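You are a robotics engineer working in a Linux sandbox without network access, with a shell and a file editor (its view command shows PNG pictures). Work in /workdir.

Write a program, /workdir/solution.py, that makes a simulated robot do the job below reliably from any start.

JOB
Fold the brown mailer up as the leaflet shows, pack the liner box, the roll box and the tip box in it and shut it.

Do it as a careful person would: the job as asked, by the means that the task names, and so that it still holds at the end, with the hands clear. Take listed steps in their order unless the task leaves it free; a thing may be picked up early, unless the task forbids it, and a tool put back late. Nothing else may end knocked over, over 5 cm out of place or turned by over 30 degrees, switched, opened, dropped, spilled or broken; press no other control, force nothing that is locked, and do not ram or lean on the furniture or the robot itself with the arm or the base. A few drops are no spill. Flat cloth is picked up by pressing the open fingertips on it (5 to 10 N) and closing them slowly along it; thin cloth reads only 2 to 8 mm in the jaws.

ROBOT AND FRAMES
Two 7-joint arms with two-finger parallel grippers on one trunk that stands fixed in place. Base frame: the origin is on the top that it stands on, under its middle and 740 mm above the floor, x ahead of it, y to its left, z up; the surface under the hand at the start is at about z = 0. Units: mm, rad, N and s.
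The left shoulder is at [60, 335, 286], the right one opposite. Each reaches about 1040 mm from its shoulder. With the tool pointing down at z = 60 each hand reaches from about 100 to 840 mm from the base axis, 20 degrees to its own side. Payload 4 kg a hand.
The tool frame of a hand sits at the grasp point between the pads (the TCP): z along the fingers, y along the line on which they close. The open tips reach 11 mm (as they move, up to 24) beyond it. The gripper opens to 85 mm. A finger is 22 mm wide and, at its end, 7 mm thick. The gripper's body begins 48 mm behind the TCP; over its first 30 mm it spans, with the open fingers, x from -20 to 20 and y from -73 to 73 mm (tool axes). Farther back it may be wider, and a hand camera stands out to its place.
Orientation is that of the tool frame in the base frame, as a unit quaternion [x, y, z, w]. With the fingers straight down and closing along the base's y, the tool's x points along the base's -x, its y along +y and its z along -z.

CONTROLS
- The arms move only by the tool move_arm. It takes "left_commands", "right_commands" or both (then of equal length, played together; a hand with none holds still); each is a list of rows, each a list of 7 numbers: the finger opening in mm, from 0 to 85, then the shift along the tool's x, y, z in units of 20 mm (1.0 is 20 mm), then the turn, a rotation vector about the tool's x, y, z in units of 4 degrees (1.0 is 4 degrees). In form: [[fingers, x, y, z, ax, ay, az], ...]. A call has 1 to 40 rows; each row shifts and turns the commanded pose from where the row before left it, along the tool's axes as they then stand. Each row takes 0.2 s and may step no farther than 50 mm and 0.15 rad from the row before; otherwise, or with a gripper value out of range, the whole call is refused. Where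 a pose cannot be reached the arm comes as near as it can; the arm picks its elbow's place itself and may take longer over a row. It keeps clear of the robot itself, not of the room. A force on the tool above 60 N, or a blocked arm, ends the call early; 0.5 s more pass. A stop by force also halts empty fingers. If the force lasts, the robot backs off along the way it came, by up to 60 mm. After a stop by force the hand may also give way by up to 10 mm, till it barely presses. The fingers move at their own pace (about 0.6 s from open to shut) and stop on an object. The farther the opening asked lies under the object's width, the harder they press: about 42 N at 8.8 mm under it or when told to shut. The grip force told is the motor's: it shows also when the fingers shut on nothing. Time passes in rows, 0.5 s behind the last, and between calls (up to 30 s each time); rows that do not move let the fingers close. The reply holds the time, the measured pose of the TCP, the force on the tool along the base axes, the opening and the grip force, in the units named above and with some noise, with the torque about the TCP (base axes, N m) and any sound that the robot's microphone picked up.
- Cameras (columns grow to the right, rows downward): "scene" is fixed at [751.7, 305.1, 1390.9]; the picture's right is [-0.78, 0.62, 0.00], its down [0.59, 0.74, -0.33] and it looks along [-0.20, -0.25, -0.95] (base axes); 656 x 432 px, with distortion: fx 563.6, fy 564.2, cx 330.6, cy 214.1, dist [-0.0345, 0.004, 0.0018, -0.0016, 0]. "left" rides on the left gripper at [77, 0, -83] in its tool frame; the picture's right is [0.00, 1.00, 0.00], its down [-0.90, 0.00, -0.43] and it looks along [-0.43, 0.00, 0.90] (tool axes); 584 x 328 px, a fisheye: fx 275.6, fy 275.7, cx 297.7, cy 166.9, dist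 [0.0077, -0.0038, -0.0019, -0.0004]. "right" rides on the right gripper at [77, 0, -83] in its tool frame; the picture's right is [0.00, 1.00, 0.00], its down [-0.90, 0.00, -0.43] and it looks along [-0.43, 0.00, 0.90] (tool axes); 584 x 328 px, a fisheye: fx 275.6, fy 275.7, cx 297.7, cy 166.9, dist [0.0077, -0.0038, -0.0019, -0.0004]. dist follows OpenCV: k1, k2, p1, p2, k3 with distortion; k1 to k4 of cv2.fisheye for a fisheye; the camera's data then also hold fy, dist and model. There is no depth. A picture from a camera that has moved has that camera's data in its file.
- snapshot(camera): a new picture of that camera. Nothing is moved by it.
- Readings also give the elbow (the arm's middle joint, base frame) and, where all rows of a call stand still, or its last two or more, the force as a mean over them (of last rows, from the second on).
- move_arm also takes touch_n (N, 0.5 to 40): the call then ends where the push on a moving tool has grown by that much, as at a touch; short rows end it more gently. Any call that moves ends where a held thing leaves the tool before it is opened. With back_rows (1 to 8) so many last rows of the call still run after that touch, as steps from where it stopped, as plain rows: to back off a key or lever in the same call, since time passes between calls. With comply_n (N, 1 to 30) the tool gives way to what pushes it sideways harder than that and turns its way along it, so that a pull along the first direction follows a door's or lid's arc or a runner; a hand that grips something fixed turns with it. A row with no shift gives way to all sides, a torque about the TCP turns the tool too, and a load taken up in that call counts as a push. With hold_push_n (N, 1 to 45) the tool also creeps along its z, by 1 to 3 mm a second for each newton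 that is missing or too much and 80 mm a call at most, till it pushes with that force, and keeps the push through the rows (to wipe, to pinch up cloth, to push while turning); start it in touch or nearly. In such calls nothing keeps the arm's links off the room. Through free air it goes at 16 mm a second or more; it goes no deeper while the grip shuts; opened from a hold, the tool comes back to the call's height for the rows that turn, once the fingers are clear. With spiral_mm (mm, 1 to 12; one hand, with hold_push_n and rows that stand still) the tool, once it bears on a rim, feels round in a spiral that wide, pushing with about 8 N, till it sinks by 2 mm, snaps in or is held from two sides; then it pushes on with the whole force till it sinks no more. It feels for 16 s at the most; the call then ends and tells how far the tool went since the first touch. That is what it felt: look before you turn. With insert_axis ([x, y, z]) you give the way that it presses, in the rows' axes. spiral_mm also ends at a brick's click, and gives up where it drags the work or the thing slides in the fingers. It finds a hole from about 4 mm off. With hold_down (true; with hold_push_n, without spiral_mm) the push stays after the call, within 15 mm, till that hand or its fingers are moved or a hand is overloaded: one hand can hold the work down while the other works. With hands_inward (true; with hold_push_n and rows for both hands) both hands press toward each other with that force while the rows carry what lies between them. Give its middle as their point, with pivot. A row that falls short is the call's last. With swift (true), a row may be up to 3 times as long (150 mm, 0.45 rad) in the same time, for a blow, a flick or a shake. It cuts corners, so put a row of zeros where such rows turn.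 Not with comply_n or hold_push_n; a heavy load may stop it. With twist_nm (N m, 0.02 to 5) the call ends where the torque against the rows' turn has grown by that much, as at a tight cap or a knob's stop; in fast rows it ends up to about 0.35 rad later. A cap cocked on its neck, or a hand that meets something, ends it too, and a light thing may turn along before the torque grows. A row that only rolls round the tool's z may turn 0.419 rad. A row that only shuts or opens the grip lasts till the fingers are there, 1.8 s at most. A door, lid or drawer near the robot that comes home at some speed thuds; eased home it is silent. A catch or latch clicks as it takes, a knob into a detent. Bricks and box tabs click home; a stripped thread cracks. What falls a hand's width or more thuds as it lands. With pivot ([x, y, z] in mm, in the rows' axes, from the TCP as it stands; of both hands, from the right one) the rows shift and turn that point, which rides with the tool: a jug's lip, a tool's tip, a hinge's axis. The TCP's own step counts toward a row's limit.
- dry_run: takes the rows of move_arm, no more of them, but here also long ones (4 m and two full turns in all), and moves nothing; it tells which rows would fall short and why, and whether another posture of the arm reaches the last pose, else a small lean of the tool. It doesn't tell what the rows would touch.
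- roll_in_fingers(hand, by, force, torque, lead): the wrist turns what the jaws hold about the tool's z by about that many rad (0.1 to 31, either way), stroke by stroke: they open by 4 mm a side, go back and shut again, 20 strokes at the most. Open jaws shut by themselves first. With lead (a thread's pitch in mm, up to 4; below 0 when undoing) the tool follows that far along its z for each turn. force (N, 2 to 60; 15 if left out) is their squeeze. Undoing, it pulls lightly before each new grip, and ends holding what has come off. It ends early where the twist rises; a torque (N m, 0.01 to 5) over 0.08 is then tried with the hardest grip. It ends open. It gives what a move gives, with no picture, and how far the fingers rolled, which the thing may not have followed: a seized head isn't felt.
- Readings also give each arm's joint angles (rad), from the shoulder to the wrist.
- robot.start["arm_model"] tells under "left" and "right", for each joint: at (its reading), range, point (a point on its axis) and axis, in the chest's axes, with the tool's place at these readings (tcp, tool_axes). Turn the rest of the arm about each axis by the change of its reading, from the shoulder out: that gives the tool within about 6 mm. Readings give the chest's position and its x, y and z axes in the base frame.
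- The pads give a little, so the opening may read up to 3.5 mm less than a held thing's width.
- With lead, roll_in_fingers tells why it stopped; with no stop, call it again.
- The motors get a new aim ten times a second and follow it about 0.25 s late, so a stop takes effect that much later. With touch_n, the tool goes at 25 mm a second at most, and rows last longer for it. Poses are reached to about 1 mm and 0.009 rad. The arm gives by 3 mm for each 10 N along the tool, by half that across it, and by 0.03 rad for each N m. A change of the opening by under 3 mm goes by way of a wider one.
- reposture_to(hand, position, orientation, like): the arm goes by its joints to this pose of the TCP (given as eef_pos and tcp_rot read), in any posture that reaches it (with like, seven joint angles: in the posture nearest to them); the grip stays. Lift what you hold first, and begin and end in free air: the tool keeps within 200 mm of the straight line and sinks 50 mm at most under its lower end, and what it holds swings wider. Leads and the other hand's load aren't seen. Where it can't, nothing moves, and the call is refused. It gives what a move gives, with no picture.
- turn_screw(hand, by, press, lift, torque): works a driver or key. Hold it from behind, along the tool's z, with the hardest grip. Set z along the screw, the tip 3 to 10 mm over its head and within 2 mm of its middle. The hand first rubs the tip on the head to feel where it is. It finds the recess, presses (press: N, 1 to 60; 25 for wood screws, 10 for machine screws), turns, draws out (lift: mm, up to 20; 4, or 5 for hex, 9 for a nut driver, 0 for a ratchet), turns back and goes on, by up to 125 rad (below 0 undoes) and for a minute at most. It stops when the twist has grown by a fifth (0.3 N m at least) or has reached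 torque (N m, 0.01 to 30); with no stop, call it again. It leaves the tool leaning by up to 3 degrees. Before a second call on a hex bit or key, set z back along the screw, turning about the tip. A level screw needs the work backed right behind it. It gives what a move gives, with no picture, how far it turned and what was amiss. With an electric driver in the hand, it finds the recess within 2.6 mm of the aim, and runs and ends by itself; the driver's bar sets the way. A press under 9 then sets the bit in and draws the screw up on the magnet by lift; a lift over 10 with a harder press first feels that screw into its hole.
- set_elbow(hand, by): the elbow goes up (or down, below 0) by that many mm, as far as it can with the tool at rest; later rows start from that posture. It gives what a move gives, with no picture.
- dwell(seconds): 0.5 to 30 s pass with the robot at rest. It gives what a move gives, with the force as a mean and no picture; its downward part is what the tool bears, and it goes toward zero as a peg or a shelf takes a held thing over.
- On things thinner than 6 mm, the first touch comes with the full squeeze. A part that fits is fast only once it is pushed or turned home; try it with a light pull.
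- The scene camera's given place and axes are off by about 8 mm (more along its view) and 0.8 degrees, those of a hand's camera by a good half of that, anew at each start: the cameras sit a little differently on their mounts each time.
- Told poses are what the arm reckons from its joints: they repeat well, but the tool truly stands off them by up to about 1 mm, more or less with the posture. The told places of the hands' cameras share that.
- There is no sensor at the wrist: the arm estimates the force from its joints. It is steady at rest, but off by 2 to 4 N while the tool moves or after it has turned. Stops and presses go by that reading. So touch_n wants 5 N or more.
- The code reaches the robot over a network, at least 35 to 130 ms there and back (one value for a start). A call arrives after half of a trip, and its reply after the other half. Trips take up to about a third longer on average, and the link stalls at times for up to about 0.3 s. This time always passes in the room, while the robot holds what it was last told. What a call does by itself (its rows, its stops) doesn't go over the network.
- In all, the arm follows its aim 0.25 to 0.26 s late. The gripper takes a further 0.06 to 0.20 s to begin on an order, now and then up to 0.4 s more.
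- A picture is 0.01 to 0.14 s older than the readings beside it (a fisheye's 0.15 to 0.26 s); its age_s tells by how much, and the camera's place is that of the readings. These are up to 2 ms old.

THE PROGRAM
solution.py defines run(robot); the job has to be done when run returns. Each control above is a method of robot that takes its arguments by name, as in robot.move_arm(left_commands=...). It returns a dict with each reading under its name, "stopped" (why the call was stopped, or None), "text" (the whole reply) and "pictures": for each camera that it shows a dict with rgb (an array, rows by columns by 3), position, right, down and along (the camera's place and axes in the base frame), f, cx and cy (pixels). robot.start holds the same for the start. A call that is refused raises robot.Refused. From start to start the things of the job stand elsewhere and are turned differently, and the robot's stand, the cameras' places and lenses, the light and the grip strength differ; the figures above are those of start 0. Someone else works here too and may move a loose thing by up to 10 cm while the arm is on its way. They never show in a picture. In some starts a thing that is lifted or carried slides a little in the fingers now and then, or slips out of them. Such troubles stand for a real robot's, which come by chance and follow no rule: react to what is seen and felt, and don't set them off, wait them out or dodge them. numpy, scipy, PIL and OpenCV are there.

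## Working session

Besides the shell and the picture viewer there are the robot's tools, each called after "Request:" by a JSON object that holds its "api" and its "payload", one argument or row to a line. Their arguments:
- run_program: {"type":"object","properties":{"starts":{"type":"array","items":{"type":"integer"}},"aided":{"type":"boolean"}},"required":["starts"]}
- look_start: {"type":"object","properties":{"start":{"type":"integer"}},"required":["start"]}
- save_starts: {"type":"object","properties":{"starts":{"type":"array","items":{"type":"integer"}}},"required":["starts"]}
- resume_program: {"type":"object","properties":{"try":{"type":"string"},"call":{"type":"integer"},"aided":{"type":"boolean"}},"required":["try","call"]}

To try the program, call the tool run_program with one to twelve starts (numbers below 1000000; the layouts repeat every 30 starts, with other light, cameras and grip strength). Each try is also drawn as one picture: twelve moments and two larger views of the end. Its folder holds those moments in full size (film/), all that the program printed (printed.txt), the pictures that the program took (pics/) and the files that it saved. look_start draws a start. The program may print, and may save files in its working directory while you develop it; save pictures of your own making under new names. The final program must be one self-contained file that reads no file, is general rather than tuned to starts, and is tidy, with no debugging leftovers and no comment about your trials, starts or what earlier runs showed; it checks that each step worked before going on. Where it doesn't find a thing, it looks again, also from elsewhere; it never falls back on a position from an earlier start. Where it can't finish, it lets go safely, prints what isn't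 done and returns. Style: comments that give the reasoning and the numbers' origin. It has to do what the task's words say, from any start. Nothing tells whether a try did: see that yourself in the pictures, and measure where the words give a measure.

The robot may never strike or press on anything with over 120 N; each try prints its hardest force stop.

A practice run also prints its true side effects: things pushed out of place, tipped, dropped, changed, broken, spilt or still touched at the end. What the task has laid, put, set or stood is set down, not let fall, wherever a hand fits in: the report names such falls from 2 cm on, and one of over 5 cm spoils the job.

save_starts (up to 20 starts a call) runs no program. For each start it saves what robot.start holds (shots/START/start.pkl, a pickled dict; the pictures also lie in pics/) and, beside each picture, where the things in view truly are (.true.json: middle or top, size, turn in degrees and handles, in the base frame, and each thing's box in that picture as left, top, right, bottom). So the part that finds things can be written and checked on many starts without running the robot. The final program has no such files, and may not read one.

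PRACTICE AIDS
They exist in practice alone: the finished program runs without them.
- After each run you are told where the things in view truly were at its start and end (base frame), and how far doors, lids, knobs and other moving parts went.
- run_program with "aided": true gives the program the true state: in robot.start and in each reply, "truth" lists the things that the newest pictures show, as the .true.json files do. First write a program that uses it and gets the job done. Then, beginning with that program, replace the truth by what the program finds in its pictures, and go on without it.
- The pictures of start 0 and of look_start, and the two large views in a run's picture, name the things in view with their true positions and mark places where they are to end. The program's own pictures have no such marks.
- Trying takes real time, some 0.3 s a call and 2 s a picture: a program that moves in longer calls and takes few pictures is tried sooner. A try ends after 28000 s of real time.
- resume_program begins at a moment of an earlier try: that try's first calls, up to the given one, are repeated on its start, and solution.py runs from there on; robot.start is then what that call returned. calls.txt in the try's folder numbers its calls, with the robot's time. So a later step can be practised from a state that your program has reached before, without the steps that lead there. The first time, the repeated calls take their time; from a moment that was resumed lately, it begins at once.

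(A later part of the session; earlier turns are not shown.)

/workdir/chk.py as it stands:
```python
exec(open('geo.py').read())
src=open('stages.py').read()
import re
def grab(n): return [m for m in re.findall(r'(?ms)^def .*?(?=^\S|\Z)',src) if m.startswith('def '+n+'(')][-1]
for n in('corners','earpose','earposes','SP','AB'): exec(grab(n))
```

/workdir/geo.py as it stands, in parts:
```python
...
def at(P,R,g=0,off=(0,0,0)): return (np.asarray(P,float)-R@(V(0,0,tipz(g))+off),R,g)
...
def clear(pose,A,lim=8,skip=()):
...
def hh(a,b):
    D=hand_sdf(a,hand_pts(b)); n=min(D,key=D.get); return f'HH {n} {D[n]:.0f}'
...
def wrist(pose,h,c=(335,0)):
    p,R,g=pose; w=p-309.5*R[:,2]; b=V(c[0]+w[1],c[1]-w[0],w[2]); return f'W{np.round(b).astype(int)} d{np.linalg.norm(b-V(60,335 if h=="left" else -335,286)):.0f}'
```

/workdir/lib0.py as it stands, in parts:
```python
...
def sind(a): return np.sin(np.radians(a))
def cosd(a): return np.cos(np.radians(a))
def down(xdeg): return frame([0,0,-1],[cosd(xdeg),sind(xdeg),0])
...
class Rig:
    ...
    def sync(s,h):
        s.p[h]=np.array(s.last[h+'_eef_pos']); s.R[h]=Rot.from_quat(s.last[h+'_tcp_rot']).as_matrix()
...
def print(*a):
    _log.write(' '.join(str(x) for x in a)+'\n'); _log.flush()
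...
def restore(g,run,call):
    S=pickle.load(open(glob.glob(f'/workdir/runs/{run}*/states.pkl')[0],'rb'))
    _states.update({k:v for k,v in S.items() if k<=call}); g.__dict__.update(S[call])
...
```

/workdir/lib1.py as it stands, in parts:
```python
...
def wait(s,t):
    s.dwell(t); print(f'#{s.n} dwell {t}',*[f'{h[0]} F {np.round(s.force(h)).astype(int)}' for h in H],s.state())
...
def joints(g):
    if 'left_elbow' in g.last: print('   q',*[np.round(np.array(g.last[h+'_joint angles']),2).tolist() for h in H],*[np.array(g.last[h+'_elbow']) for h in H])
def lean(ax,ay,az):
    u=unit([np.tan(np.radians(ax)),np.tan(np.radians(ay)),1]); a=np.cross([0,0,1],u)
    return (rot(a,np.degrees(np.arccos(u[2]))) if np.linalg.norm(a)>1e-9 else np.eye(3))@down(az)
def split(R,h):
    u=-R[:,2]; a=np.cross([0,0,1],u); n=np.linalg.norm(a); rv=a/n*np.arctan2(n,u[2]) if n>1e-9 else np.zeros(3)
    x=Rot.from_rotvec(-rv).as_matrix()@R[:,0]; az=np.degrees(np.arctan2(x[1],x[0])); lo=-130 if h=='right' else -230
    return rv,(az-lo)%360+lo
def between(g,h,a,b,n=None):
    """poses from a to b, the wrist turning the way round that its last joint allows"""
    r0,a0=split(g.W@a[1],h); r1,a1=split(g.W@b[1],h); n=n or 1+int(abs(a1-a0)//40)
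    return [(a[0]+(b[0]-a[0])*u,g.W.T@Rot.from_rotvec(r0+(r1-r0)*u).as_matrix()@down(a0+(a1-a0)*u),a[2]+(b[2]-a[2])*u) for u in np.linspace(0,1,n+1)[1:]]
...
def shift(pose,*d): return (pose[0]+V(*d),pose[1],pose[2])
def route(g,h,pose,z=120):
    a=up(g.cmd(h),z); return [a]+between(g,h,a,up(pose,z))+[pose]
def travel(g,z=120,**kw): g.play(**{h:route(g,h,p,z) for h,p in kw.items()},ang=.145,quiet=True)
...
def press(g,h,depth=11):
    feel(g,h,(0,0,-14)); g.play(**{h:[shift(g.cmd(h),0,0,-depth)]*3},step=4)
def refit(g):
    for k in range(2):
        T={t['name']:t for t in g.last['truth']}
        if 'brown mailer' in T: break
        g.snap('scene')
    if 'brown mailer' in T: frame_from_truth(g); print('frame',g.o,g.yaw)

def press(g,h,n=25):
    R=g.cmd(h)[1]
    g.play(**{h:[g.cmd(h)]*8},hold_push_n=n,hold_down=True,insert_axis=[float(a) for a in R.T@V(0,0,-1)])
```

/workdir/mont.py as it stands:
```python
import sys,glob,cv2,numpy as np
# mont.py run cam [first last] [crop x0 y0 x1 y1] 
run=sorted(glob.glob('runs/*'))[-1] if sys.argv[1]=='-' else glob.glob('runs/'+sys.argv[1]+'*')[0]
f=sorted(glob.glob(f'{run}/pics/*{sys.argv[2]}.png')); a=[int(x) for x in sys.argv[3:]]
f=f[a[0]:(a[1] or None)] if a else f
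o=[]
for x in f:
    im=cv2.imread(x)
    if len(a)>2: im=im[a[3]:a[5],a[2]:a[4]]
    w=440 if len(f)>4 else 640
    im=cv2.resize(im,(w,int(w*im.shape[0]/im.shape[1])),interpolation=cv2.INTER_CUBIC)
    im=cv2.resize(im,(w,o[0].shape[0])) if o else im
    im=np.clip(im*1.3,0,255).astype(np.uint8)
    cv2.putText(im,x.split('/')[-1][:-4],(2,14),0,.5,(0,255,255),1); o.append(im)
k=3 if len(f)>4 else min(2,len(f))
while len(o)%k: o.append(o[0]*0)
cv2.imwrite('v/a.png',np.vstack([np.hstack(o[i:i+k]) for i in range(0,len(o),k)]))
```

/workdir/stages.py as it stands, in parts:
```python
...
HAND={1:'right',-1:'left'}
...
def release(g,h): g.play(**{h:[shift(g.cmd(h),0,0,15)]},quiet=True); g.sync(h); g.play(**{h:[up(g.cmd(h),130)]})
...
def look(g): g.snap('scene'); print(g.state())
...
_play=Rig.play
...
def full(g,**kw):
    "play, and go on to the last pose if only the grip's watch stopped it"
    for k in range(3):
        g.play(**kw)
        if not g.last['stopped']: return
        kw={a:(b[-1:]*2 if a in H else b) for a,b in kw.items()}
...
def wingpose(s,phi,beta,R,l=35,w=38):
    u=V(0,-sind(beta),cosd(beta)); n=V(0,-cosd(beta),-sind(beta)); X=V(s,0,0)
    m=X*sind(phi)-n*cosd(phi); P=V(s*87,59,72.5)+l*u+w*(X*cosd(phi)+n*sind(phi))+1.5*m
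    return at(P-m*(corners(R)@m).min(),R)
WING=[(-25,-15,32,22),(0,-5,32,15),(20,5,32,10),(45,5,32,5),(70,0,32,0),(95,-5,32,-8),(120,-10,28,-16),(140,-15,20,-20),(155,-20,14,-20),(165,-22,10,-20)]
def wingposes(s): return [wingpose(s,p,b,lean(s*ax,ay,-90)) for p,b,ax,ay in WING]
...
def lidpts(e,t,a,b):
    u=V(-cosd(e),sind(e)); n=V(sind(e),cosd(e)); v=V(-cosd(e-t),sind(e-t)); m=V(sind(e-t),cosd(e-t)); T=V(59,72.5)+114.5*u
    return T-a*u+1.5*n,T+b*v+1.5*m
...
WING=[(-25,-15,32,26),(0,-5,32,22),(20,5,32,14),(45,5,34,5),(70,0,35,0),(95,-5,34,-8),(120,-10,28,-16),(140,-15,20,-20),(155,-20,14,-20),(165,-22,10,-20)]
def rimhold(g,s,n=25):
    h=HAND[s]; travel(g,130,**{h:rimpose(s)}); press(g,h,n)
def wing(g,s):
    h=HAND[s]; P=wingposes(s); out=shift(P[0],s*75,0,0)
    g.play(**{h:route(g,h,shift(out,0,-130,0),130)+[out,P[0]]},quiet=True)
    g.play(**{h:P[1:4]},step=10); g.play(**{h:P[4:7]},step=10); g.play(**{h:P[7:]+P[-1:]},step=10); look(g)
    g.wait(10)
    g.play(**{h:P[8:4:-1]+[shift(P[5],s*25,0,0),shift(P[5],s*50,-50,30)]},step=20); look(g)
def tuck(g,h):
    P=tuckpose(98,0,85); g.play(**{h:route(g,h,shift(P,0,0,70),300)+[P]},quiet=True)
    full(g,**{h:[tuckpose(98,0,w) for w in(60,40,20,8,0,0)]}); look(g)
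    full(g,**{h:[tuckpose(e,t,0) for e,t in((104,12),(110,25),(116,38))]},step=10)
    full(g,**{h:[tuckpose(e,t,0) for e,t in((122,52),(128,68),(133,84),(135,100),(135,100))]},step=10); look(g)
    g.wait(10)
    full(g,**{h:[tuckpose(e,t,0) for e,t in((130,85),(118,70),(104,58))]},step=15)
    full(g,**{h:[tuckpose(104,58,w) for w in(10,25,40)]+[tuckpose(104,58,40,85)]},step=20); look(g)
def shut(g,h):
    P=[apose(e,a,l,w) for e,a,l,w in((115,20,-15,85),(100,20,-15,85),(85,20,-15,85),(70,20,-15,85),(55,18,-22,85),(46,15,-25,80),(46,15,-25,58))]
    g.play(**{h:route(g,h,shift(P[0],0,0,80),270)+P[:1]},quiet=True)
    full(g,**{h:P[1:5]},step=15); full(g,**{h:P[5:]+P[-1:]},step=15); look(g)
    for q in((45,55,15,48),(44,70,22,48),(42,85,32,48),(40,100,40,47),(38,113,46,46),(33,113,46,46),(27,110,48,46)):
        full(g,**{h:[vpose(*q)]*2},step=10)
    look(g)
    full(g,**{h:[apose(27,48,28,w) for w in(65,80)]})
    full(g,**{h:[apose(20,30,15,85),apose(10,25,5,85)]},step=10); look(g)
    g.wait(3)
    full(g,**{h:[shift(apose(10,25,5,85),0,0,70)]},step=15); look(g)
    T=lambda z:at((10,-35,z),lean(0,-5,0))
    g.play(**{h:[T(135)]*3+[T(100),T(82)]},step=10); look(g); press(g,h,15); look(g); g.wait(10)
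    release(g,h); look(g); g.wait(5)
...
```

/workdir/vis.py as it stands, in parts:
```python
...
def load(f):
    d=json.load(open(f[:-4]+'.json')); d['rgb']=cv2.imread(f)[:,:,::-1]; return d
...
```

```bash
cd /workdir && python3 - <<'E'
import pickle,pprint,numpy as np
d=pickle.load(open('shots/27/start.pkl','rb'))
print([k for k in d])
pprint.pprint(d['arm_model'],width=200,compact=True)
E
sed -n '175,185p' runs/034*/calls.txt; cat runs/034*/printed.txt | tail -5; ls runs/034*
```

```text
['stopped', 'text', 't', 'left_eef_pos', 'left_tcp_rot', 'left_contact_force', 'left_moment', 'left_finger_gap', 'left_grip_force', 'left_joint angles', 'left_elbow', 'right_eef_pos', 'right_tcp_rot', 'right_contact_force', 'right_moment', 'right_finger_gap', 'right_grip_force', 'right_joint angles', 'right_elbow', 'chest position', 'chest axes', 'pictures', 'arm_model']
{'left': {'at': [-0.04206, 0.33266, -0.62989, 1.63502, 0.20455, 1.24075, 2.51275],
          'axis': [[0.0, 0.0, -1.0], [-0.042, 0.9991, 0.0], [0.3262, 0.0137, 0.9452], [0.5224, 0.8307, -0.1923], [0.7653, -0.5562, -0.324], [0.5879, 0.8089, -0.0001], [0.0001, -0.0002, -1.0]],
          'point': [[60.0, 330.0, -128.3], [59.8, 335.4, 0.0], [128.1, 344.6, 198.9], [193.4, 342.2, 399.0], [349.6, 221.0, 332.7], [430.6, 161.9, 298.4], [430.5, 161.7, 130.9]],
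          'range': [[-3.05433, 3.05433], [-2.19911, 2.19911], [-3.05433, 3.05433], [0.03491, 2.53073], [-3.05433, 3.05433], [-2.04204, 2.04204], [-3.05433, 3.05433]],
          'slides': [False, False, False, False, False, False, False],
          'tcp': [430.5, 161.7, -11.1],
          'tool_axes': [[-1.0, -0.0003, -0.0001], [-0.0003, 1.0, -0.0002], [0.0001, -0.0002, -1.0]]},
 'right': {'at': [-0.3187, 0.52395, -0.85573, 1.57621, 0.4119, 1.23168, 2.5323],
           'axis': [[0.0, 0.0, 1.0], [0.3134, 0.9496, 0.0], [-0.4751, 0.1568, -0.8658], [-0.4154, 0.8275, 0.3778], [-0.7731, -0.54, 0.3327], [-0.5725, 0.8199, 0.0003], [0.0002, -0.0003, 1.0]],
           'point': [[60.0, -330.0, -128.3], [58.3, -335.1, 0.0], [156.3, -374.1, 182.2], [253.6, -401.9, 366.7], [412.1, -284.0, 299.8], [493.9, -226.7, 264.6], [493.8, -226.5, 97.1]],
           'range': [[-3.05433, 3.05433], [-2.19911, 2.19911], [-3.05433, 3.05433], [0.03491, 2.53073], [-3.05433, 3.05433], [-2.04204, 2.04204], [-3.05433, 3.05433]],
           'slides': [False, False, False, False, False, False, False],
           'tcp': [493.7, -226.5, -44.9],
           'tool_axes': [[-1.0, -0.0003, 0.0002], [-0.0003, 1.0, 0.0003], [-0.0002, 0.0003, -1.0]]}}
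175 474.8 s move_arm
176 476.2 s move_arm
177 478.4 s move_arm
178 481.6 s move_arm
179 481.7 s snapshot
180 484.4 s move_arm
181 485.2 s move_arm
182 488.8 s move_arm
183 491.0 s move_arm
184 493.0 s move_arm
185 495.0 s move_arm
calls.txt
film
film.png
log.txt
pics
printed.txt
solution.py
states.pkl
```

```bash
cd /workdir
cat >> stages.py <<'E'
def play(s,*a,**k):
    r=_play(s,*a,**k)
    if r['stopped'] and 'touch_n' not in k and 'held thing' not in r['stopped']: raise RuntimeError(r['stopped'])
    if 'out of reach' in r['text']: joints(s); raise RuntimeError('reach')
    return r
Rig.play=play
E
cat > solution.py <<'E'
exec(open('/workdir/stages.py').read())
def run(robot):
    g=Rig(robot); restore(g,'034',177); g.sync('left'); g.sync('right'); joints(g)
    travel(g,160,right=(V(200,-50,160),down(0),0),left=(V(-230,-50,160),down(-90),0)); joints(g); look(g); refit(g)
    rimhold(g,1); joints(g); wing(g,-1); release(g,'right'); refit(g)
    rimhold(g,-1); joints(g); wing(g,1); refit(g); tuck(g,'right'); joints(g); refit(g); shut(g,'right'); release(g,'left'); look(g)
E
```

```text
(no output)
```

Request:
{"api": "resume_program", "payload": {
  "try": "034_start27",
  "call": 177,
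  "aided": true
}}

```text
start 27: the program crashed; ended at 485 s after 4 calls; force stops 0; side effects: parcel right side is still touched; parcel right roll is still touched; picture: runs/035_start27/film.png
truly, at the start (base frame, mm): brown mailer middle [315.0, -7.0, 2.0], turned -126.0 degrees; liner box middle [215.0, 253.0, 8.0], turned -14.0 degrees; brown mailer inside top [318.0, -10.0, 3.0], turned -126.0 degrees; roll box middle [52.0, 146.0, 8.0], turned 5.0 degrees; tip box middle [642.0, -301.0, 8.0], turned 150.0 degrees; brown mailer tuck flap middle [539.0, -169.0, 2.0], turned to -0.0 degrees (shut 90.0, open 0.0); brown mailer right lid wing middle [400.0, -209.0, 2.0], turned to 0.0 degrees (shut 90.0, open 0.0); brown mailer lid middle [467.0, -117.0, 2.0], turned to -0.0 degrees (shut 90.0, open 0.0); brown mailer left inner wall middle [438.0, 164.0, 2.0], turned to -0.0 degrees (shut 90.0, open 0.0); brown mailer left wall top middle [416.0, 133.0, 2.0], turned to -0.0 degrees (shut 90.0, open 0.0); brown mailer left outer wall middle [393.0, 101.0, 2.0], turned to -0.0 degrees (shut 90.0, open 0.0); brown mailer left front ear middle [310.0, 146.0, 2.0], turned to -0.0 degrees (shut 90.0, open 0.0); brown mailer left back ear middle [461.0, 37.0, 2.0], turned to 0.0 degrees (shut 90.0, open 0.0); brown mailer right back ear middle [319.0, -160.0, 2.0], turned to 0.0 degrees (shut 90.0, open 0.0); brown mailer back wall middle [391.0, -63.0, 2.0], turned to -0.0 degrees (shut 90.0, open 0.0); brown mailer left lid wing middle [533.0, -25.0, 2.0], turned to 0.0 degrees (shut 90.0, open 0.0)
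truly, at the end (base frame, mm): brown mailer middle [353.0, 1.0, 2.0], turned -90.0 degrees; liner box middle [342.0, 3.0, 27.0], turned -89.0 degrees; roll box middle [350.0, 35.0, 11.0], turned -179.0 degrees; brown mailer right wall top middle [354.0, -94.0, 73.0], turned to 85.7 degrees (shut 90.0, open 0.0); brown mailer right outer wall middle [354.0, -97.0, 37.0], turned to 89.6 degrees (shut 90.0, open 0.0); brown mailer right inner wall middle [354.0, -90.0, 38.0], turned to 93.7 degrees (shut 90.0, open 0.0); brown mailer right back ear middle [389.0, -94.0, 38.0], turned to 89.5 degrees (shut 90.0, open 0.0); brown mailer right lid wing middle [431.0, -112.0, 128.0], turned to 0.8 degrees (shut 90.0, open 0.0); brown mailer front wall middle [295.0, 1.0, 37.0], turned to 90.5 degrees (shut 90.0, open 0.0); brown mailer back wall middle [415.0, 2.0, 37.0], turned to 85.2 degrees (shut 90.0, open 0.0); brown mailer lid middle [431.0, 2.0, 128.0], turned to -7.5 degrees (shut 90.0, open 0.0); brown mailer left wall top middle [353.0, 97.0, 72.0], turned to 93.7 degrees (shut 90.0, open 0.0); brown mailer left lid wing middle [430.0, 115.0, 129.0], turned to 0.0 degrees (shut 90.0, open 0.0); brown mailer left front ear middle [321.0, 96.0, 35.0], turned to 89.5 degrees (shut 90.0, open 0.0); brown mailer left outer wall middle [353.0, 100.0, 37.0], turned to 89.6 degrees (shut 90.0, open 0.0); brown mailer left inner wall middle [353.0, 93.0, 37.0], turned to 85.8 degrees (shut 90.0, open 0.0)
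truly, parts that move: brown mailer tuck flap turns from 90 (shut) to 0 (open) degrees: -0 at the start, -0 to 1.1 on the way, 1.1 at the end; brown mailer right lid wing turns from 90 (shut) to 0 (open) degrees: 0 at the start, 0 to 0.9 on the way, 0.8 at the end; brown mailer lid turns from 90 (shut) to 0 (open) degrees: -0 at the start, -7.6 to -0 on the way, -7.5 at the end; brown mailer left inner wall turns from 90 (shut) to 0 (open) degrees: -0 at the start, -0 to 85.8 on the way, 85.8 at the end; brown mailer left wall top turns from 90 (shut) to 0 (open) degrees: -0 at the start, -0 to 93.7 on the way, 93.7 at the end; brown mailer left outer wall turns from 90 (shut) to 0 (open) degrees: -0 at the start, -0 to 89.6 on the way, 89.6 at the end; brown mailer left front ear turns from 90 (shut) to 0 (open) degrees: -0 at the start, -0 to 89.5 on the way, 89.5 at the end; brown mailer left back ear turns from 90 (shut) to 0 (open) degrees: 0 at the start, 0 to 89.5 on the way, 89.5 at the end
Traceback (most recent call last):
  File "solution.py", line 5, in run
    rimhold(g,1); joints(g); wing(g,-1); release(g,'right'); refit(g)
    ~~~~~~~^^^^^
  File "<string>", line 333, in rimhold
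  File "<string>", line 89, in press
  File "<string>", line 380, in play
RuntimeError: reach
```

```bash
cd /workdir; ./lg | cut -c1-220
```

```text
 q [-0.88, 0.4, -0.86, 1.71, 0.32, 1.19, 3.06] [1.2, 0.4, 0.34, 1.89, -0.17, 0.88, -2.33] [155. 456. 676.1] [124.1 -177.9 673.1]
 q [-0.54, 0.27, -1.11, 2.28, 0.36, 0.77, 2.3] [0.87, 0.15, 0.45, 2.26, -0.1, 0.75, -1.91] [148.2 393. 692.1] [107.1 -283.1 701.]
| M [1 4 2] y0 
frame [354. -2. 0.] -89.0
 TEXT right hand out of reach, approached as far as the arm can: row 3 (row 3: joint 4, 5 at its end (1 is at the shoulder); short by 0.0 mm and 0.0 rad)
#181 R tip [100.1 -21. 71.5] err [-2.7 -0.8 -10.6] F [-1 -4 12] | M [-3 -1 2] y-1 
 q [-0.55, 0.27, -1.12, 2.28, 0.35, 0.77, 2.31] [0.44, 0.38, -0.04, 2.54, -2.21, 0.27, 0.16] [148. 394.1 692.] [200.9 -269.1 677.2]
```

```bash
cd /workdir && cat >> stages.py <<'E'
def rimpose(s,z=82): return at((s*103,-35,z),lean(s*22,-3,90-90*s))
def pinchpose(s,z=48,gap=5): return at((s*94.7,-22,z),lean(0,-22,-90),gap)
def pinchhold(g,s,n=20):
    h=HAND[s]; travel(g,130,**{h:shift(pinchpose(s,85,28),0,-10,0)})
    g.play(**{h:[pinchpose(s,48,28)]},step=15,quiet=True); g.play(**{h:[pinchpose(s,48,3)]*3}); press(g,h,n)
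def unpinch(g,s):
    h=HAND[s]; p=g.cmd(h); full(g,**{h:[(p[0],p[1],28)]*3}); g.sync(h); full(g,**{h:[shift(pinchpose(s,100,28),0,-20,0)]})
def tuckpose(e,t,gap,b=25,X=45):
    v=V(-cosd(e-t),sind(e-t)); P=V(59,72.5)+114.5*V(-cosd(e),sind(e))+b*v; R=lean(0,e-t-90,0)
    return (V(X,*P)-24*R[:,2],R,gap)
def apose(e,a,lam,gap,X=25):
    A=lidpts(e,0,a,0)[0]; m=A-gap/2*V(cosd(lam),sind(lam)); return at((X,*m),lean(0,-lam,0),gap)
def vpose(e,t,a,b,X=25):
    A,B=lidpts(e,t,a,b); d=A-B; return apose(e,a,np.degrees(np.arctan2(d[1],d[0])),float(np.linalg.norm(d)),X)
E
cat > c1.py <<'E'
exec(open('chk.py').read())
for n in('wingpose','wingposes','rimpose','lidpts','apose','vpose','tuckpose','pinchpose'): exec(grab(n))
exec([l for l in src.split('\n') if l.startswith('WING=')][-1])
B={'FW':90,'BW':90,'FE':90,'BE':90,'OW':90,'WT':90,'IW':90}; sk=('LOW','LWT','LIW','LFE','LBE')
Hp=pinchpose(-1,48,10); print(wrist(Hp,'left'),wrist(rimpose(-1,74),'left'),wrist(pinchpose(-1,100,10),'left'))
for b in(-20,0,10,20): print(b,clear(Hp,{**B,'lid':b,'LLW':0},15,sk),'|',clear(Hp,{**B,'lid':b,'LLW':100},15,sk))
for (p,b,ax,ay),P in zip(WING,wingposes(1)):
    print(p,b,clear(P,{**B,'lid':b,'RLW':max(p,0),'LLW':97}),hh(P,Hp),wrist(P,'right'))
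for e,t in((100,0),(115,30),(130,70),(135,100),(118,70),(104,58)):
    P=tuckpose(e,t,3); print('tuck',e,t,clear(P,{**B,'lid':90-e,'TF':t,'LW':100}),hh(P,Hp),wrist(P,'right'))
for e,t,P in [(e,t,apose(e,a,l,g)) for e,t,a,l,g in((105,52,20,-15,85),(90,52,20,-15,85),(70,52,20,-15,85),(46,52,15,-25,58),(10,80,25,5,85))]+[(e,t,vpose(e,t,a,b)) for e,t,a,b in((45,55,15,48),(44,70,22,48),(42,85,32,48),(40,100,40,47),(38,113,46,46),(33,113,46,46),(27,110,48,46))]:
    print('V',e,t,np.round(P[2]),np.round(np.degrees(np.arctan2(P[1][1,2],-P[1][2,2]))),clear(P,{**B,'lid':90-e,'TF':t,'LW':97}),'|',clear(rimpose(-1,74),{**B,'lid':90-e,'TF':t,'LW':97},skip=sk),hh(P,rimpose(-1,74)),wrist(P,'right'))
E
python3 c1.py
```

```text
W[188  95 357] d281 W[284 228 383] d266 W[188  95 409] d299
-20 FW:pad 13, FW:link 9 | FW:pad 13, FW:link 9
0 FW:pad 13, FW:link 9 | FW:pad 13, FW:link 9, LLW:block 9
10 FW:pad 13, FW:link 9 | FW:pad 13, FW:link 9, LLW:link 13, LLW:block 11, LLW:body 14
20 FW:pad 13, FW:link 9 | FW:pad 13, FW:link 9, LLW:back 12, LLW:link 3, LLW:palm 4, LLW:block 12
-25 -15  HH back 192 W[ 560 -278  360] d509
0 -5 RLW:pad 0, RLW:link 4 HH back 185 W[ 518 -292  374] d468
20 5 RLW:pad 0 HH back 175 W[ 459 -300  384] d412
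45 5 RLW:pad 1, RLW:back 0, RLW:link 6 HH back 163 W[ 397 -309  382] d352
70 0 RLW:pad 2, RLW:link 3 HH back 148 W[ 362 -302  381] d319
95 -5 RLW:pad 2, RLW:back 0, RLW:link 4 HH back 128 W[ 320 -278  386] d284
120 -10 RLW:pad 1, RLW:link 7 HH link 110 W[ 280 -230  399] d269
140 -15 RLW:pad 0 HH link 91 W[ 263 -173  412] d288
155 -20 RLW:pad 0 HH link 84 W[ 270 -133  420] d320
165 -22 RLW:pad 0 HH vis 82 W[ 276 -108  422] d342
tuck 100 0 TF:pad -0, TF:link 5 HH back 142 W[476 -45 538] d567
tuck 115 30 TF:pad -0, TF:link 5 HH link 140 W[411 -45 533] d518
tuck 130 70 TF:pad -0, TF:link 5 HH wrist 105 W[288 -45 471] d413
tuck 135 100 TF:pad -0, TF:link 5 HH wrist 48 W[181 -45 359] d323
tuck 118 70 TF:pad -0, TF:link 5 HH wrist 59 W[208 -45 440] d360
tuck 104 58 TF:pad -0, TF:link 5 HH wrist 52 W[173 -45 441] d348
V 105 52 85 -15.0 lid:pad 0, TF:pad 0, TF:link 8, TF:palm -2 |  HH back 107 W[462 -25 484] d545
V 90 52 85 -15.0 lid:pad 0, TF:pad 5 |  HH block 98 W[437 -25 487] d528
V 70 52 85 -15.0 lid:pad 1, TF:pad 6 |  HH block 89 W[405 -25 482] d504
V 46 52 58 -25.0 lid:pad 0 |  HH block 84 W[438 -25 455] d517
V 10 80 85 5.0 lid:pad 0 | lid:pad 8, LLW:pad 6 HH block 65 W[236 -25 405] d376
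V 45 55 59.0 -3.0 lid:pad 0, TF:pad -0 |  HH block 79 W[310 -25 473] d440
V 44 70 61.0 5.0 lid:pad 0, TF:pad -0 |  HH block 76 W[269 -25 461] d413
V 42 85 62.0 11.0 lid:pad 1, TF:pad -0 |  HH block 70 W[243 -25 445] d394
V 40 100 58.0 15.0 lid:pad 1, TF:pad 0 |  HH block 66 W[223 -25 430] d379
V 38 113 53.0 18.0 lid:pad 0, TF:pad 1 |  HH block 65 W[211 -25 419] d370
V 33 113 53.0 24.0 lid:pad 0, TF:pad 1 |  HH block 65 W[182 -25 402] d353
V 27 110 56.0 26.0 FW:pad 3, lid:pad 0, TF:pad 1 |  HH block 65 W[165 -25 386] d342
```

```bash
cd /workdir && cat > solution.py <<'E'
exec(open('/workdir/stages.py').read())
def run(robot):
    g=Rig(robot); restore(g,'034',177); g.sync('left'); g.sync('right')
    travel(g,160,right=(V(200,-20,160),down(-90),0),left=(V(-230,-20,160),down(-90),0)); joints(g); refit(g)
    pinchhold(g,1); wing(g,-1); unpinch(g,1); refit(g)
    pinchhold(g,-1); wing(g,1); refit(g); tuck(g,'right'); joints(g); unpinch(g,-1); refit(g); rimhold(g,-1); joints(g); shut(g,'right'); release(g,'left'); look(g)
E
sed -i 's/P=\[apose(e,a,l,w) for e,a,l,w in((115,20,-15,85),(100,20,-15,85),/P=[apose(e,a,l,w) for e,a,l,w in((112,12,-15,85),(100,16,-15,85),/' stages.py
```

```text
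(no output)
```

Request:
{"api": "resume_program", "payload": {
  "try": "034_start27",
  "call": 177,
  "aided": true
}}

```text
start 27: the program crashed; ended at 634 s after 61 calls; force stops 1, the hardest at 60 N; side effects: parcel flap is still touched; picture: runs/036_start27/film.png
truly, at the start (base frame, mm): brown mailer middle [315.0, -7.0, 2.0], turned -126.0 degrees; liner box middle [215.0, 253.0, 8.0], turned -14.0 degrees; brown mailer inside top [318.0, -10.0, 3.0], turned -126.0 degrees; roll box middle [52.0, 146.0, 8.0], turned 5.0 degrees; tip box middle [642.0, -301.0, 8.0], turned 150.0 degrees; brown mailer tuck flap middle [539.0, -169.0, 2.0], turned to -0.0 degrees (shut 90.0, open 0.0); brown mailer right lid wing middle [400.0, -209.0, 2.0], turned to 0.0 degrees (shut 90.0, open 0.0); brown mailer lid middle [467.0, -117.0, 2.0], turned to -0.0 degrees (shut 90.0, open 0.0); brown mailer left inner wall middle [438.0, 164.0, 2.0], turned to -0.0 degrees (shut 90.0, open 0.0); brown mailer left wall top middle [416.0, 133.0, 2.0], turned to -0.0 degrees (shut 90.0, open 0.0); brown mailer left outer wall middle [393.0, 101.0, 2.0], turned to -0.0 degrees (shut 90.0, open 0.0); brown mailer left front ear middle [310.0, 146.0, 2.0], turned to -0.0 degrees (shut 90.0, open 0.0); brown mailer left back ear middle [461.0, 37.0, 2.0], turned to 0.0 degrees (shut 90.0, open 0.0); brown mailer right back ear middle [319.0, -160.0, 2.0], turned to 0.0 degrees (shut 90.0, open 0.0); brown mailer back wall middle [391.0, -63.0, 2.0], turned to -0.0 degrees (shut 90.0, open 0.0); brown mailer left lid wing middle [533.0, -25.0, 2.0], turned to 0.0 degrees (shut 90.0, open 0.0)
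truly, at the end (base frame, mm): brown mailer middle [404.0, 13.0, 1.0], turned -77.0 degrees; liner box middle [410.0, 10.0, 27.0], turned -80.0 degrees; roll box middle [409.0, 44.0, 11.0], turned -164.0 degrees; tip box middle [422.0, -20.0, 11.0], turned -166.0 degrees; brown mailer tuck flap middle [327.0, -4.0, 87.0], turned to -21.7 degrees (shut 90.0, open 0.0); brown mailer left wall top middle [383.0, 106.0, 73.0], turned to 88.0 degrees (shut 90.0, open 0.0); brown mailer left outer wall middle [382.0, 109.0, 37.0], turned to 89.6 degrees (shut 90.0, open 0.0); brown mailer left inner wall middle [384.0, 102.0, 38.0], turned to 91.4 degrees (shut 90.0, open 0.0); brown mailer front wall middle [346.0, 0.0, 37.0], turned to 89.6 degrees (shut 90.0, open 0.0); brown mailer left lid wing middle [393.0, 97.0, 47.0], turned to 96.6 degrees (shut 90.0, open 0.0); brown mailer left back ear middle [418.0, 114.0, 38.0], turned to 89.5 degrees (shut 90.0, open 0.0); brown mailer lid middle [412.0, 15.0, 73.0], turned to 94.4 degrees (shut 90.0, open 0.0); brown mailer right front ear middle [393.0, -87.0, 36.0], turned to 89.5 degrees (shut 90.0, open 0.0); brown mailer right wall top middle [425.0, -80.0, 73.0], turned to 84.9 degrees (shut 90.0, open 0.0); brown mailer right lid wing middle [430.0, -67.0, 47.0], turned to 97.2 degrees (shut 90.0, open 0.0); brown mailer right inner wall middle [424.0, -76.0, 38.0], turned to 94.5 degrees (shut 90.0, open 0.0)
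truly, parts that move: brown mailer tuck flap turns from 90 (shut) to 0 (open) degrees: -0 at the start, -21.7 to 113.9 on the way, -21.7 at the end; brown mailer right lid wing turns from 90 (shut) to 0 (open) degrees: 0 at the start, 0 to 163.1 on the way, 97.2 at the end; brown mailer lid turns from 90 (shut) to 0 (open) degrees: -0 at the start, -39 to 94.4 on the way, 94.4 at the end; brown mailer left inner wall turns from 90 (shut) to 0 (open) degrees: -0 at the start, -0 to 91.4 on the way, 91.4 at the end; brown mailer left wall top turns from 90 (shut) to 0 (open) degrees: -0 at the start, -0 to 93.7 on the way, 88 at the end; brown mailer left outer wall turns from 90 (shut) to 0 (open) degrees: -0 at the start, -0 to 90.4 on the way, 89.6 at the end; brown mailer left front ear turns from 90 (shut) to 0 (open) degrees: -0 at the start, -0 to 90 on the way, 89.5 at the end; brown mailer left back ear turns from 90 (shut) to 0 (open) degrees: 0 at the start, 0 to 90 on the way, 89.5 at the end
Traceback (most recent call last):
  File "solution.py", line 6, in run
    pinchhold(g,-1); wing(g,1); refit(g); tuck(g,'right'); joints(g); unpinch(g,-1); refit(g); rimhold(g,-1); joints(g); shut(g,'right'); release(g,'left'); look(g)
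                                                                                                                         ~~~~^^^^^^^^^^^
  File "<string>", line 360, in shut
  File "<string>", line 379, in play
RuntimeError: stopped in row 12 (left hand): the force on the tool passed its limit at 60 N (the readings are from after the stop); the commanded pose is now the measured one
```

```bash
cd /workdir; ./lg | cut -c1-220
```

```text
 q [-0.48, 0.33, -1.03, 2.2, 0.4, 0.8, 2.31] [-0.13, 0.28, -0.69, 2.16, 0.25, 0.78, 2.44] [173.2 399. 685.1] [171.1 -351.1 691.]
frame [354. -2. 0.] -89.0
#181 R tip [94.8 -21.9 47.] err [0.1 0.2 -1.] F [-1 -1 -3] gap 9.6 23.5 | 
#182 R tip [94.8 -21.6 46.6] err [0.2 0.2 -1.5] F [0 -4 21] gap 9.6 23.0 | 
#184 L tip [-123.2 39.7 107.] err [-0.1 1.2 1.3] F [-1 2 0]  | M [-1 -1 2] y1 LLW 20 
#185 L tip [-81.8 26.9 114.8] err [-4.3 -0.3 0.9] F [-13 -1 4]  | M [2 3 7] y-2 t3 LLW 104 
#186 L tip [-51.4 48.5 131.7] err [-0.9 -5.5 18.5] F [-34 -2 30]  | M [7 27 31] y-13 t18 LLW 106 
| M [7 27 31] y-13 t18 
#188 dwell 10 l F [-2 0 0] r F [-4 2 19] | M [-4 8 2] y-1 LLW 164 lid -12 
#189 L tip [-142.7 -26.3 141.2] err [0. 0.1 0.4] F [-1 0 0]  | M [-4 7 2] y-1 BW 91 LLW 97 
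| M [-4 7 2] y-1 
#191 R tip [94.9 -22. 32.3] err [-0.1 0.3 -15.3] F [-1 0 -4] gap 27.6 0.0 RESYNC | M [-3 6 2] y-1 LWT 93 RIW 96 RWT 84 
#192 R tip [94.9 -42.3 100.4] err [0.3 -0.4 0.4] F [-2 0 -4] gap 27.6 0.1 | M [-3 6 2] y-1 
frame [360. 1. 0.] -90.0
#195 L tip [-95.3 -21.7 47.9] err [-0.6 0.4 -0.1] F [0 -1 0] gap 9.6 27.1 | LIW 87 
#196 L tip [-95.2 -21.7 47.9] err [-0.5 0.3 -0.2] F [-4 -3 22] gap 9.6 27.3 | 
#198  R tip [123.4 39.5 107.3] err [0.5 0.9 1.5] F [-2 1 -4] | M [1 0 2] y-1 RLW 20 
#199  R tip [81.7 26.8 115.2] err [4.1 -0.5 1.3] F [9 -1 -2] | M [-2 3 7] y1 t3 RIW 93 RLW 104 RWT 86 
#200  R tip [53.8 52.4 114.] err [0.8 -1.3 1.5] F [1 -3 -4] | M [0 6 2] y2 LIW 89 LWT 92 RLW 163 
| M [0 6 2] y2 
#202 dwell 10 l F [-2 -1 19] r F [1 -3 -4] | M [0 6 2] y1 
#203  R tip [142.7 -27.7 140.9] err [0.1 -1.4 0.1] F [-4 -1 -4] | M [0 6 2] y1 RLW 98 
| M [0 6 2] y1 
frame [366. 1. 0.] -89.0
#207  R tip [46.3 76.9 211.6] err [1.4 -1.7 1.2] F [0 0 0] gap 2.8 33.3 | lid -8 
#209  R tip [46.4 102.8 203.1] err [1.5 -1.3 3.4] F [1 -2 2] gap 2.8 33.9 RESYNC | BW 87 lid -20 TF 36 
#210  R tip [46.3 121.7 169.9] err [1.4 1.9 1.9] F [4 2 4] gap 2.8 33.2 | BW 84 lid -38 TF 100 
#212 dwell 10 l F [-2 1 18] r F [0 2 4] | M [0 -2 2] y0 
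#213  R tip [47. 71.3 202.2] err [1.7 1.5 0.5] F [2 2 5] gap 2.8 34.0 | M [0 -2 2] y-1 lid -9 TF 59 
#214  R tip [44.5 25.7 244.] err [-0.6 -0.5 -2.4] F [-1 0 -2] gap 39.7 0.1 | M [0 -2 2] y-1 
| M [0 -2 2] y-1 
#216 L tip [-95.4 -26.5 40.2] err [0.2 0.1 -8.7] F [-1 0 2] gap 27.6 0.1 RESYNC | M [0 -2 2] y-1 
#217 L tip [-94.3 -42.5 100.6] err [0.4 -0.6 0.6] F [1 1 0] gap 27.6 0.0 | M [0 -2 2] y-1 
frame [364. 1. 0.] -90.0
#219 L tip [-101.3 -35.1 71.] err [1.4 -0.2 -11.1] F [0 -4 25] | 
 q [0.34, 0.4, -0.04, 2.4, -1.18, 0.36, -0.82] [2.32, 0.6, 1.61, 2.18, -0.1, 0.42, -2.36] [216. 281. 673.] [-97.9 -143. 629.2]
#221  R tip [24.6 -34.3 166.4] err [-0.4 0.2 -1.9] F [0 3 -2] | lid 33 
#222  R tip [24.4 -34.6 155.9] err [-0.7 0.6 -1.5] F [1 1 0] gap 58.3 0.1 | lid 42 
#224  R tip [24.6 -38.7 143.8] err [-0.4 1.1 -1.6] F [1 2 -1] gap 60.1 0.9 | 
#225  R tip [24.5 -36.7 133.2] err [-0.6 0.1 -1.9] F [0 -1 -1] gap 60.8 0.5 | lid 45 TF 72 
#226  R tip [24.9 -32. 121.8] err [-0.2 -0.2 -1.5] F [-1 -2 -1] gap 62.3 1.1 | lid 47 TF 86 
#227  R tip [24.8 -25.7 112.5] err [-0.2 -0.3 -1.4] F [0 -2 0] gap 58.9 1.2 | lid 49 TF 101 
#228  R tip [24.8 -19. 106.4] err [-0.3 0.4 -1.1] F [-1 -3 0] gap 53.9 1.4 | lid 52 TF 114 
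#229  R tip [24.7 -22.3 98.9] err [-0.4 -0.2 -1.7] F [-1 -2 1] gap 54.2 2.0 | lid 56 
#230  R tip [24.8 -24.2 90.7] err [-0.2 0.6 -1.1] F [0 -1 3] gap 57.4 3.7 | lid 61 TF 112 
#232  R tip [24.5 -31.5 86.9] err [-0.5 3.9 0.3] F [-2 5 4] | lid 56 
#233  R tip [24. -42.8 104.6] err [-0.9 26.7 18.5] F [11 18 37] | M [2 -10 2] y-4 lid 46 
| M [2 -10 2] y-4 TF 81 
#235 dwell 3 l F [-1 -5 26] r F [12 19 36] | M [2 -10 2] y-4 
#236  R tip [24.7 -70.9 153.2] err [-0.3 0.3 -2.6] F [1 1 -3] | M [9 -37 2] y-16 lid 31 TF 65 
| M [9 -37 2] y-16 
 TEXT stopped in row 12 (left hand): the force on the tool passed its limit at 60 N (the readings are from after the stop); the commanded pose is now the measured one
#238 R tip [15.8 -43.6 82.7] err [5.5 -8.3 -2.9] F [-2 -1 0] gap 47.1 6.7 | M [-13 38 2] y13 LIW 91 LWT 88 lid 94 TF -19 
```

```bash
cd /workdir; ls runs/036*/pics | grep png | tr '\n' ' '; python3 mont.py 036 scene 0 6 250 60 500 260
```

```text
230_scene.png 233_scene.png 244_scene.png 247_scene.png 251_scene.png 254_scene.png 258_scene.png 266_scene.png 274_scene.png 277_scene.png 280_scene.png 
```

View /workdir/v/a.png

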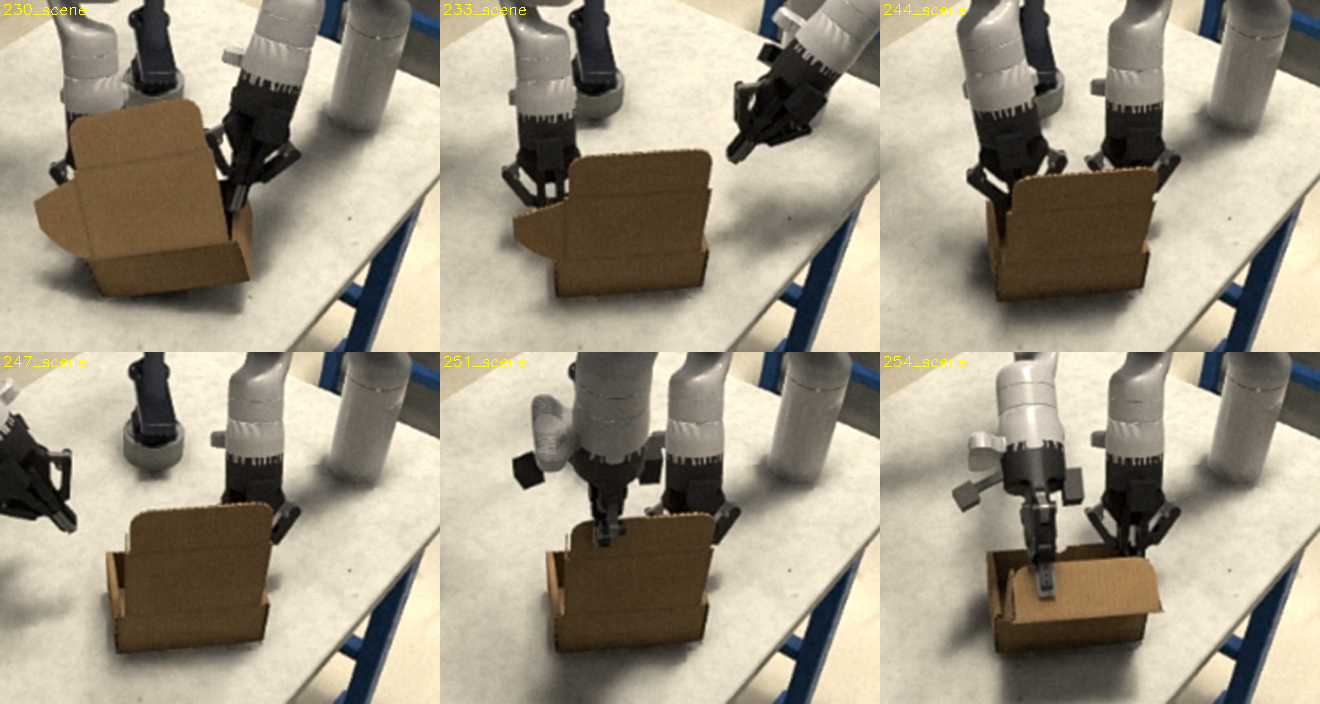

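```bash
cd /workdir
cat >> stages.py <<'E'
WING=[(-25,-12,22,14),(0,-8,22,12),(20,-3,22,10),(45,-3,22,5),(70,-5,22,0),(95,-8,22,-4),(120,-12,20,-10),(140,-15,16,-14),(155,-18,12,-15),(163,-19,10,-15)]
def wingposes(s): return [wingpose(s,p,b,lean(s*ax,ay,-90),62,45) for p,b,ax,ay in WING]
def shut(g,h):
    P=[apose(e,a,l,w) for e,a,l,w in((112,12,-15,85),(100,16,-15,85),(85,20,-15,85),(70,20,-15,85),(55,18,-22,85),(46,15,-25,80),(46,15,-25,58))]
    g.play(**{h:route(g,h,shift(P[0],0,0,80),270)+P[:1]},quiet=True)
    full(g,**{h:P[1:]+P[-1:]},step=15)
    full(g,**{h:[vpose(*q) for q in((45,55,15,48),(44,70,22,48),(42,85,32,48),(40,100,40,47),(38,113,46,46),(38,113,46,46))]},step=6)
    full(g,**{h:[vpose(*q) for q in((33,113,46,46),(28,112,46,43))]},step=4)
    full(g,**{h:[vpose(24,106,46,34),apose(21,46,5,60)]},step=6)
    full(g,**{h:[apose(14,45,-8,70)]},step=6)
    full(g,**{h:[apose(7,40,-10,70)]},step=6); look(g)
    full(g,**{h:[apose(2,40,-10,70)]},step=3); look(g)
    full(g,**{h:[apose(-1,40,-10,70)]},step=3); look(g); g.wait(3)
    full(g,**{h:[apose(14,40,-10,70)]},step=6); look(g); g.wait(5)
    full(g,**{h:[apose(0,40,-10,70)]},step=6); press(g,h,10); look(g); g.wait(15)
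    release(g,h); look(g); g.wait(5)
E
sed -i 's/^for e,t in((100,0).*/for e,t in():/' c1.py; sed -i 's/^for e,t,P in .*/for e,t,P in [(24,106,vpose(24,106,46,34)),(28,112,vpose(28,112,46,43)),(21,103,apose(21,46,5,60)),(14,98,apose(14,45,-8,70)),(0,90,apose(0,40,-10,70))]:/' c1.py; python3 c1.py | tail -15
```

```text
-25 -12  HH back 198 W[ 515 -243  428] d486
0 -8 RLW:pad 0 HH back 191 W[ 480 -255  436] d453
20 -3 RLW:pad 1 HH back 182 W[ 449 -257  440] d425
45 -3 RLW:pad 2, RLW:back 1 HH back 169 W[ 403 -254  444] d387
70 -5 RLW:pad 3, RLW:back 0 HH back 150 W[ 362 -241  447] d355
95 -8 RLW:pad 3, RLW:back 1 HH back 128 W[ 336 -219  449] d341
120 -12 RLW:pad 2, RLW:back 0 HH link 112 W[ 308 -189  452] d332
140 -15 RLW:pad 1 HH link 101 W[ 295 -150  454] d343
155 -18 RLW:pad 1 HH vis 90 W[ 300 -118  456] d365
163 -19 RLW:pad 1 HH vis 83 W[ 306 -103  457] d379
V 24 106 51.0 18.0 lid:pad 0, TF:pad 1 |  HH block 65 W[204 -25 406] d363
V 28 112 52.0 25.0 FW:pad 8, lid:pad 0, TF:pad 0 |  HH block 65 W[170 -25 392] d346
V 21 103 60 5.0 lid:pad 0 | LLW:pad 8 HH block 65 W[272 -25 422] d400
V 14 98 70 -8.0 lid:pad 0 | LLW:pad 6 HH block 65 W[338 -25 418] d436
V 0 90 70 -10.0 lid:pad -1 | lid:pad 6, LLW:pad 6 HH block 65 W[341 -25 400] d434
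```

Request:
{"api": "resume_program", "payload": {
  "try": "034_start27",
  "call": 177,
  "aided": true
}}

```text
start 27: the program ran to its end; ended at 658 s after 70 calls; force stops 0; side effects: parcel left dust is still touched; picture: runs/037_start27/film.png
truly, at the start (base frame, mm): brown mailer middle [315.0, -7.0, 2.0], turned -126.0 degrees; liner box middle [215.0, 253.0, 8.0], turned -14.0 degrees; brown mailer inside top [318.0, -10.0, 3.0], turned -126.0 degrees; roll box middle [52.0, 146.0, 8.0], turned 5.0 degrees; tip box middle [642.0, -301.0, 8.0], turned 150.0 degrees; brown mailer tuck flap middle [539.0, -169.0, 2.0], turned to -0.0 degrees (shut 90.0, open 0.0); brown mailer right lid wing middle [400.0, -209.0, 2.0], turned to 0.0 degrees (shut 90.0, open 0.0); brown mailer lid middle [467.0, -117.0, 2.0], turned to -0.0 degrees (shut 90.0, open 0.0); brown mailer left inner wall middle [438.0, 164.0, 2.0], turned to -0.0 degrees (shut 90.0, open 0.0); brown mailer left wall top middle [416.0, 133.0, 2.0], turned to -0.0 degrees (shut 90.0, open 0.0); brown mailer left outer wall middle [393.0, 101.0, 2.0], turned to -0.0 degrees (shut 90.0, open 0.0); brown mailer left front ear middle [310.0, 146.0, 2.0], turned to -0.0 degrees (shut 90.0, open 0.0); brown mailer left back ear middle [461.0, 37.0, 2.0], turned to 0.0 degrees (shut 90.0, open 0.0); brown mailer right back ear middle [319.0, -160.0, 2.0], turned to 0.0 degrees (shut 90.0, open 0.0); brown mailer back wall middle [391.0, -63.0, 2.0], turned to -0.0 degrees (shut 90.0, open 0.0); brown mailer left lid wing middle [533.0, -25.0, 2.0], turned to 0.0 degrees (shut 90.0, open 0.0)
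truly, at the end (base frame, mm): brown mailer middle [342.0, -10.0, 2.0], turned -96.0 degrees; liner box middle [330.0, -7.0, 27.0], turned -95.0 degrees; brown mailer inside top [346.0, -10.0, 3.0], turned -96.0 degrees; roll box middle [342.0, 24.0, 11.0], turned 175.0 degrees; tip box middle [336.0, -43.0, 11.0], turned 175.0 degrees; brown mailer tuck flap middle [292.0, -5.0, 83.0], turned to 100.9 degrees (shut 90.0, open 0.0); brown mailer left lid wing middle [368.0, 94.0, 111.0], turned to -45.1 degrees (shut 90.0, open 0.0); brown mailer lid middle [351.0, -11.0, 93.0], turned to 71.5 degrees (shut 90.0, open 0.0); brown mailer left wall top middle [351.0, 85.0, 72.0], turned to 92.3 degrees (shut 90.0, open 0.0); brown mailer right wall top middle [332.0, -105.0, 73.0], turned to 85.4 degrees (shut 90.0, open 0.0); brown mailer front wall middle [283.0, -4.0, 37.0], turned to 90.0 degrees (shut 90.0, open 0.0); brown mailer left outer wall middle [352.0, 88.0, 37.0], turned to 89.6 degrees (shut 90.0, open 0.0); brown mailer right lid wing middle [342.0, -123.0, 101.0], turned to -18.7 degrees (shut 90.0, open 0.0); brown mailer left back ear middle [385.0, 81.0, 37.0], turned to 89.5 degrees (shut 90.0, open 0.0); brown mailer right inner wall middle [332.0, -101.0, 38.0], turned to 94.0 degrees (shut 90.0, open 0.0); brown mailer right outer wall middle [332.0, -108.0, 37.0], turned to 89.6 degrees (shut 90.0, open 0.0)
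truly, parts that move: brown mailer tuck flap turns from 90 (shut) to 0 (open) degrees: -0 at the start, -1.3 to 121.5 on the way, 100.9 at the end; brown mailer right lid wing turns from 90 (shut) to 0 (open) degrees: 0 at the start, -36 to 8 on the way, -18.7 at the end; brown mailer lid turns from 90 (shut) to 0 (open) degrees: -0 at the start, -36.5 to 93.8 on the way, 71.5 at the end; brown mailer left inner wall turns from 90 (shut) to 0 (open) degrees: -0 at the start, -0 to 87.1 on the way, 87.1 at the end; brown mailer left wall top turns from 90 (shut) to 0 (open) degrees: -0 at the start, -0 to 93.7 on the way, 92.3 at the end; brown mailer left outer wall turns from 90 (shut) to 0 (open) degrees: -0 at the start, -0 to 90.3 on the way, 89.6 at the end; brown mailer left front ear turns from 90 (shut) to 0 (open) degrees: -0 at the start, -0 to 90 on the way, 89.5 at the end; brown mailer left back ear turns from 90 (shut) to 0 (open) degrees: 0 at the start, 0 to 90 on the way, 89.5 at the end
```

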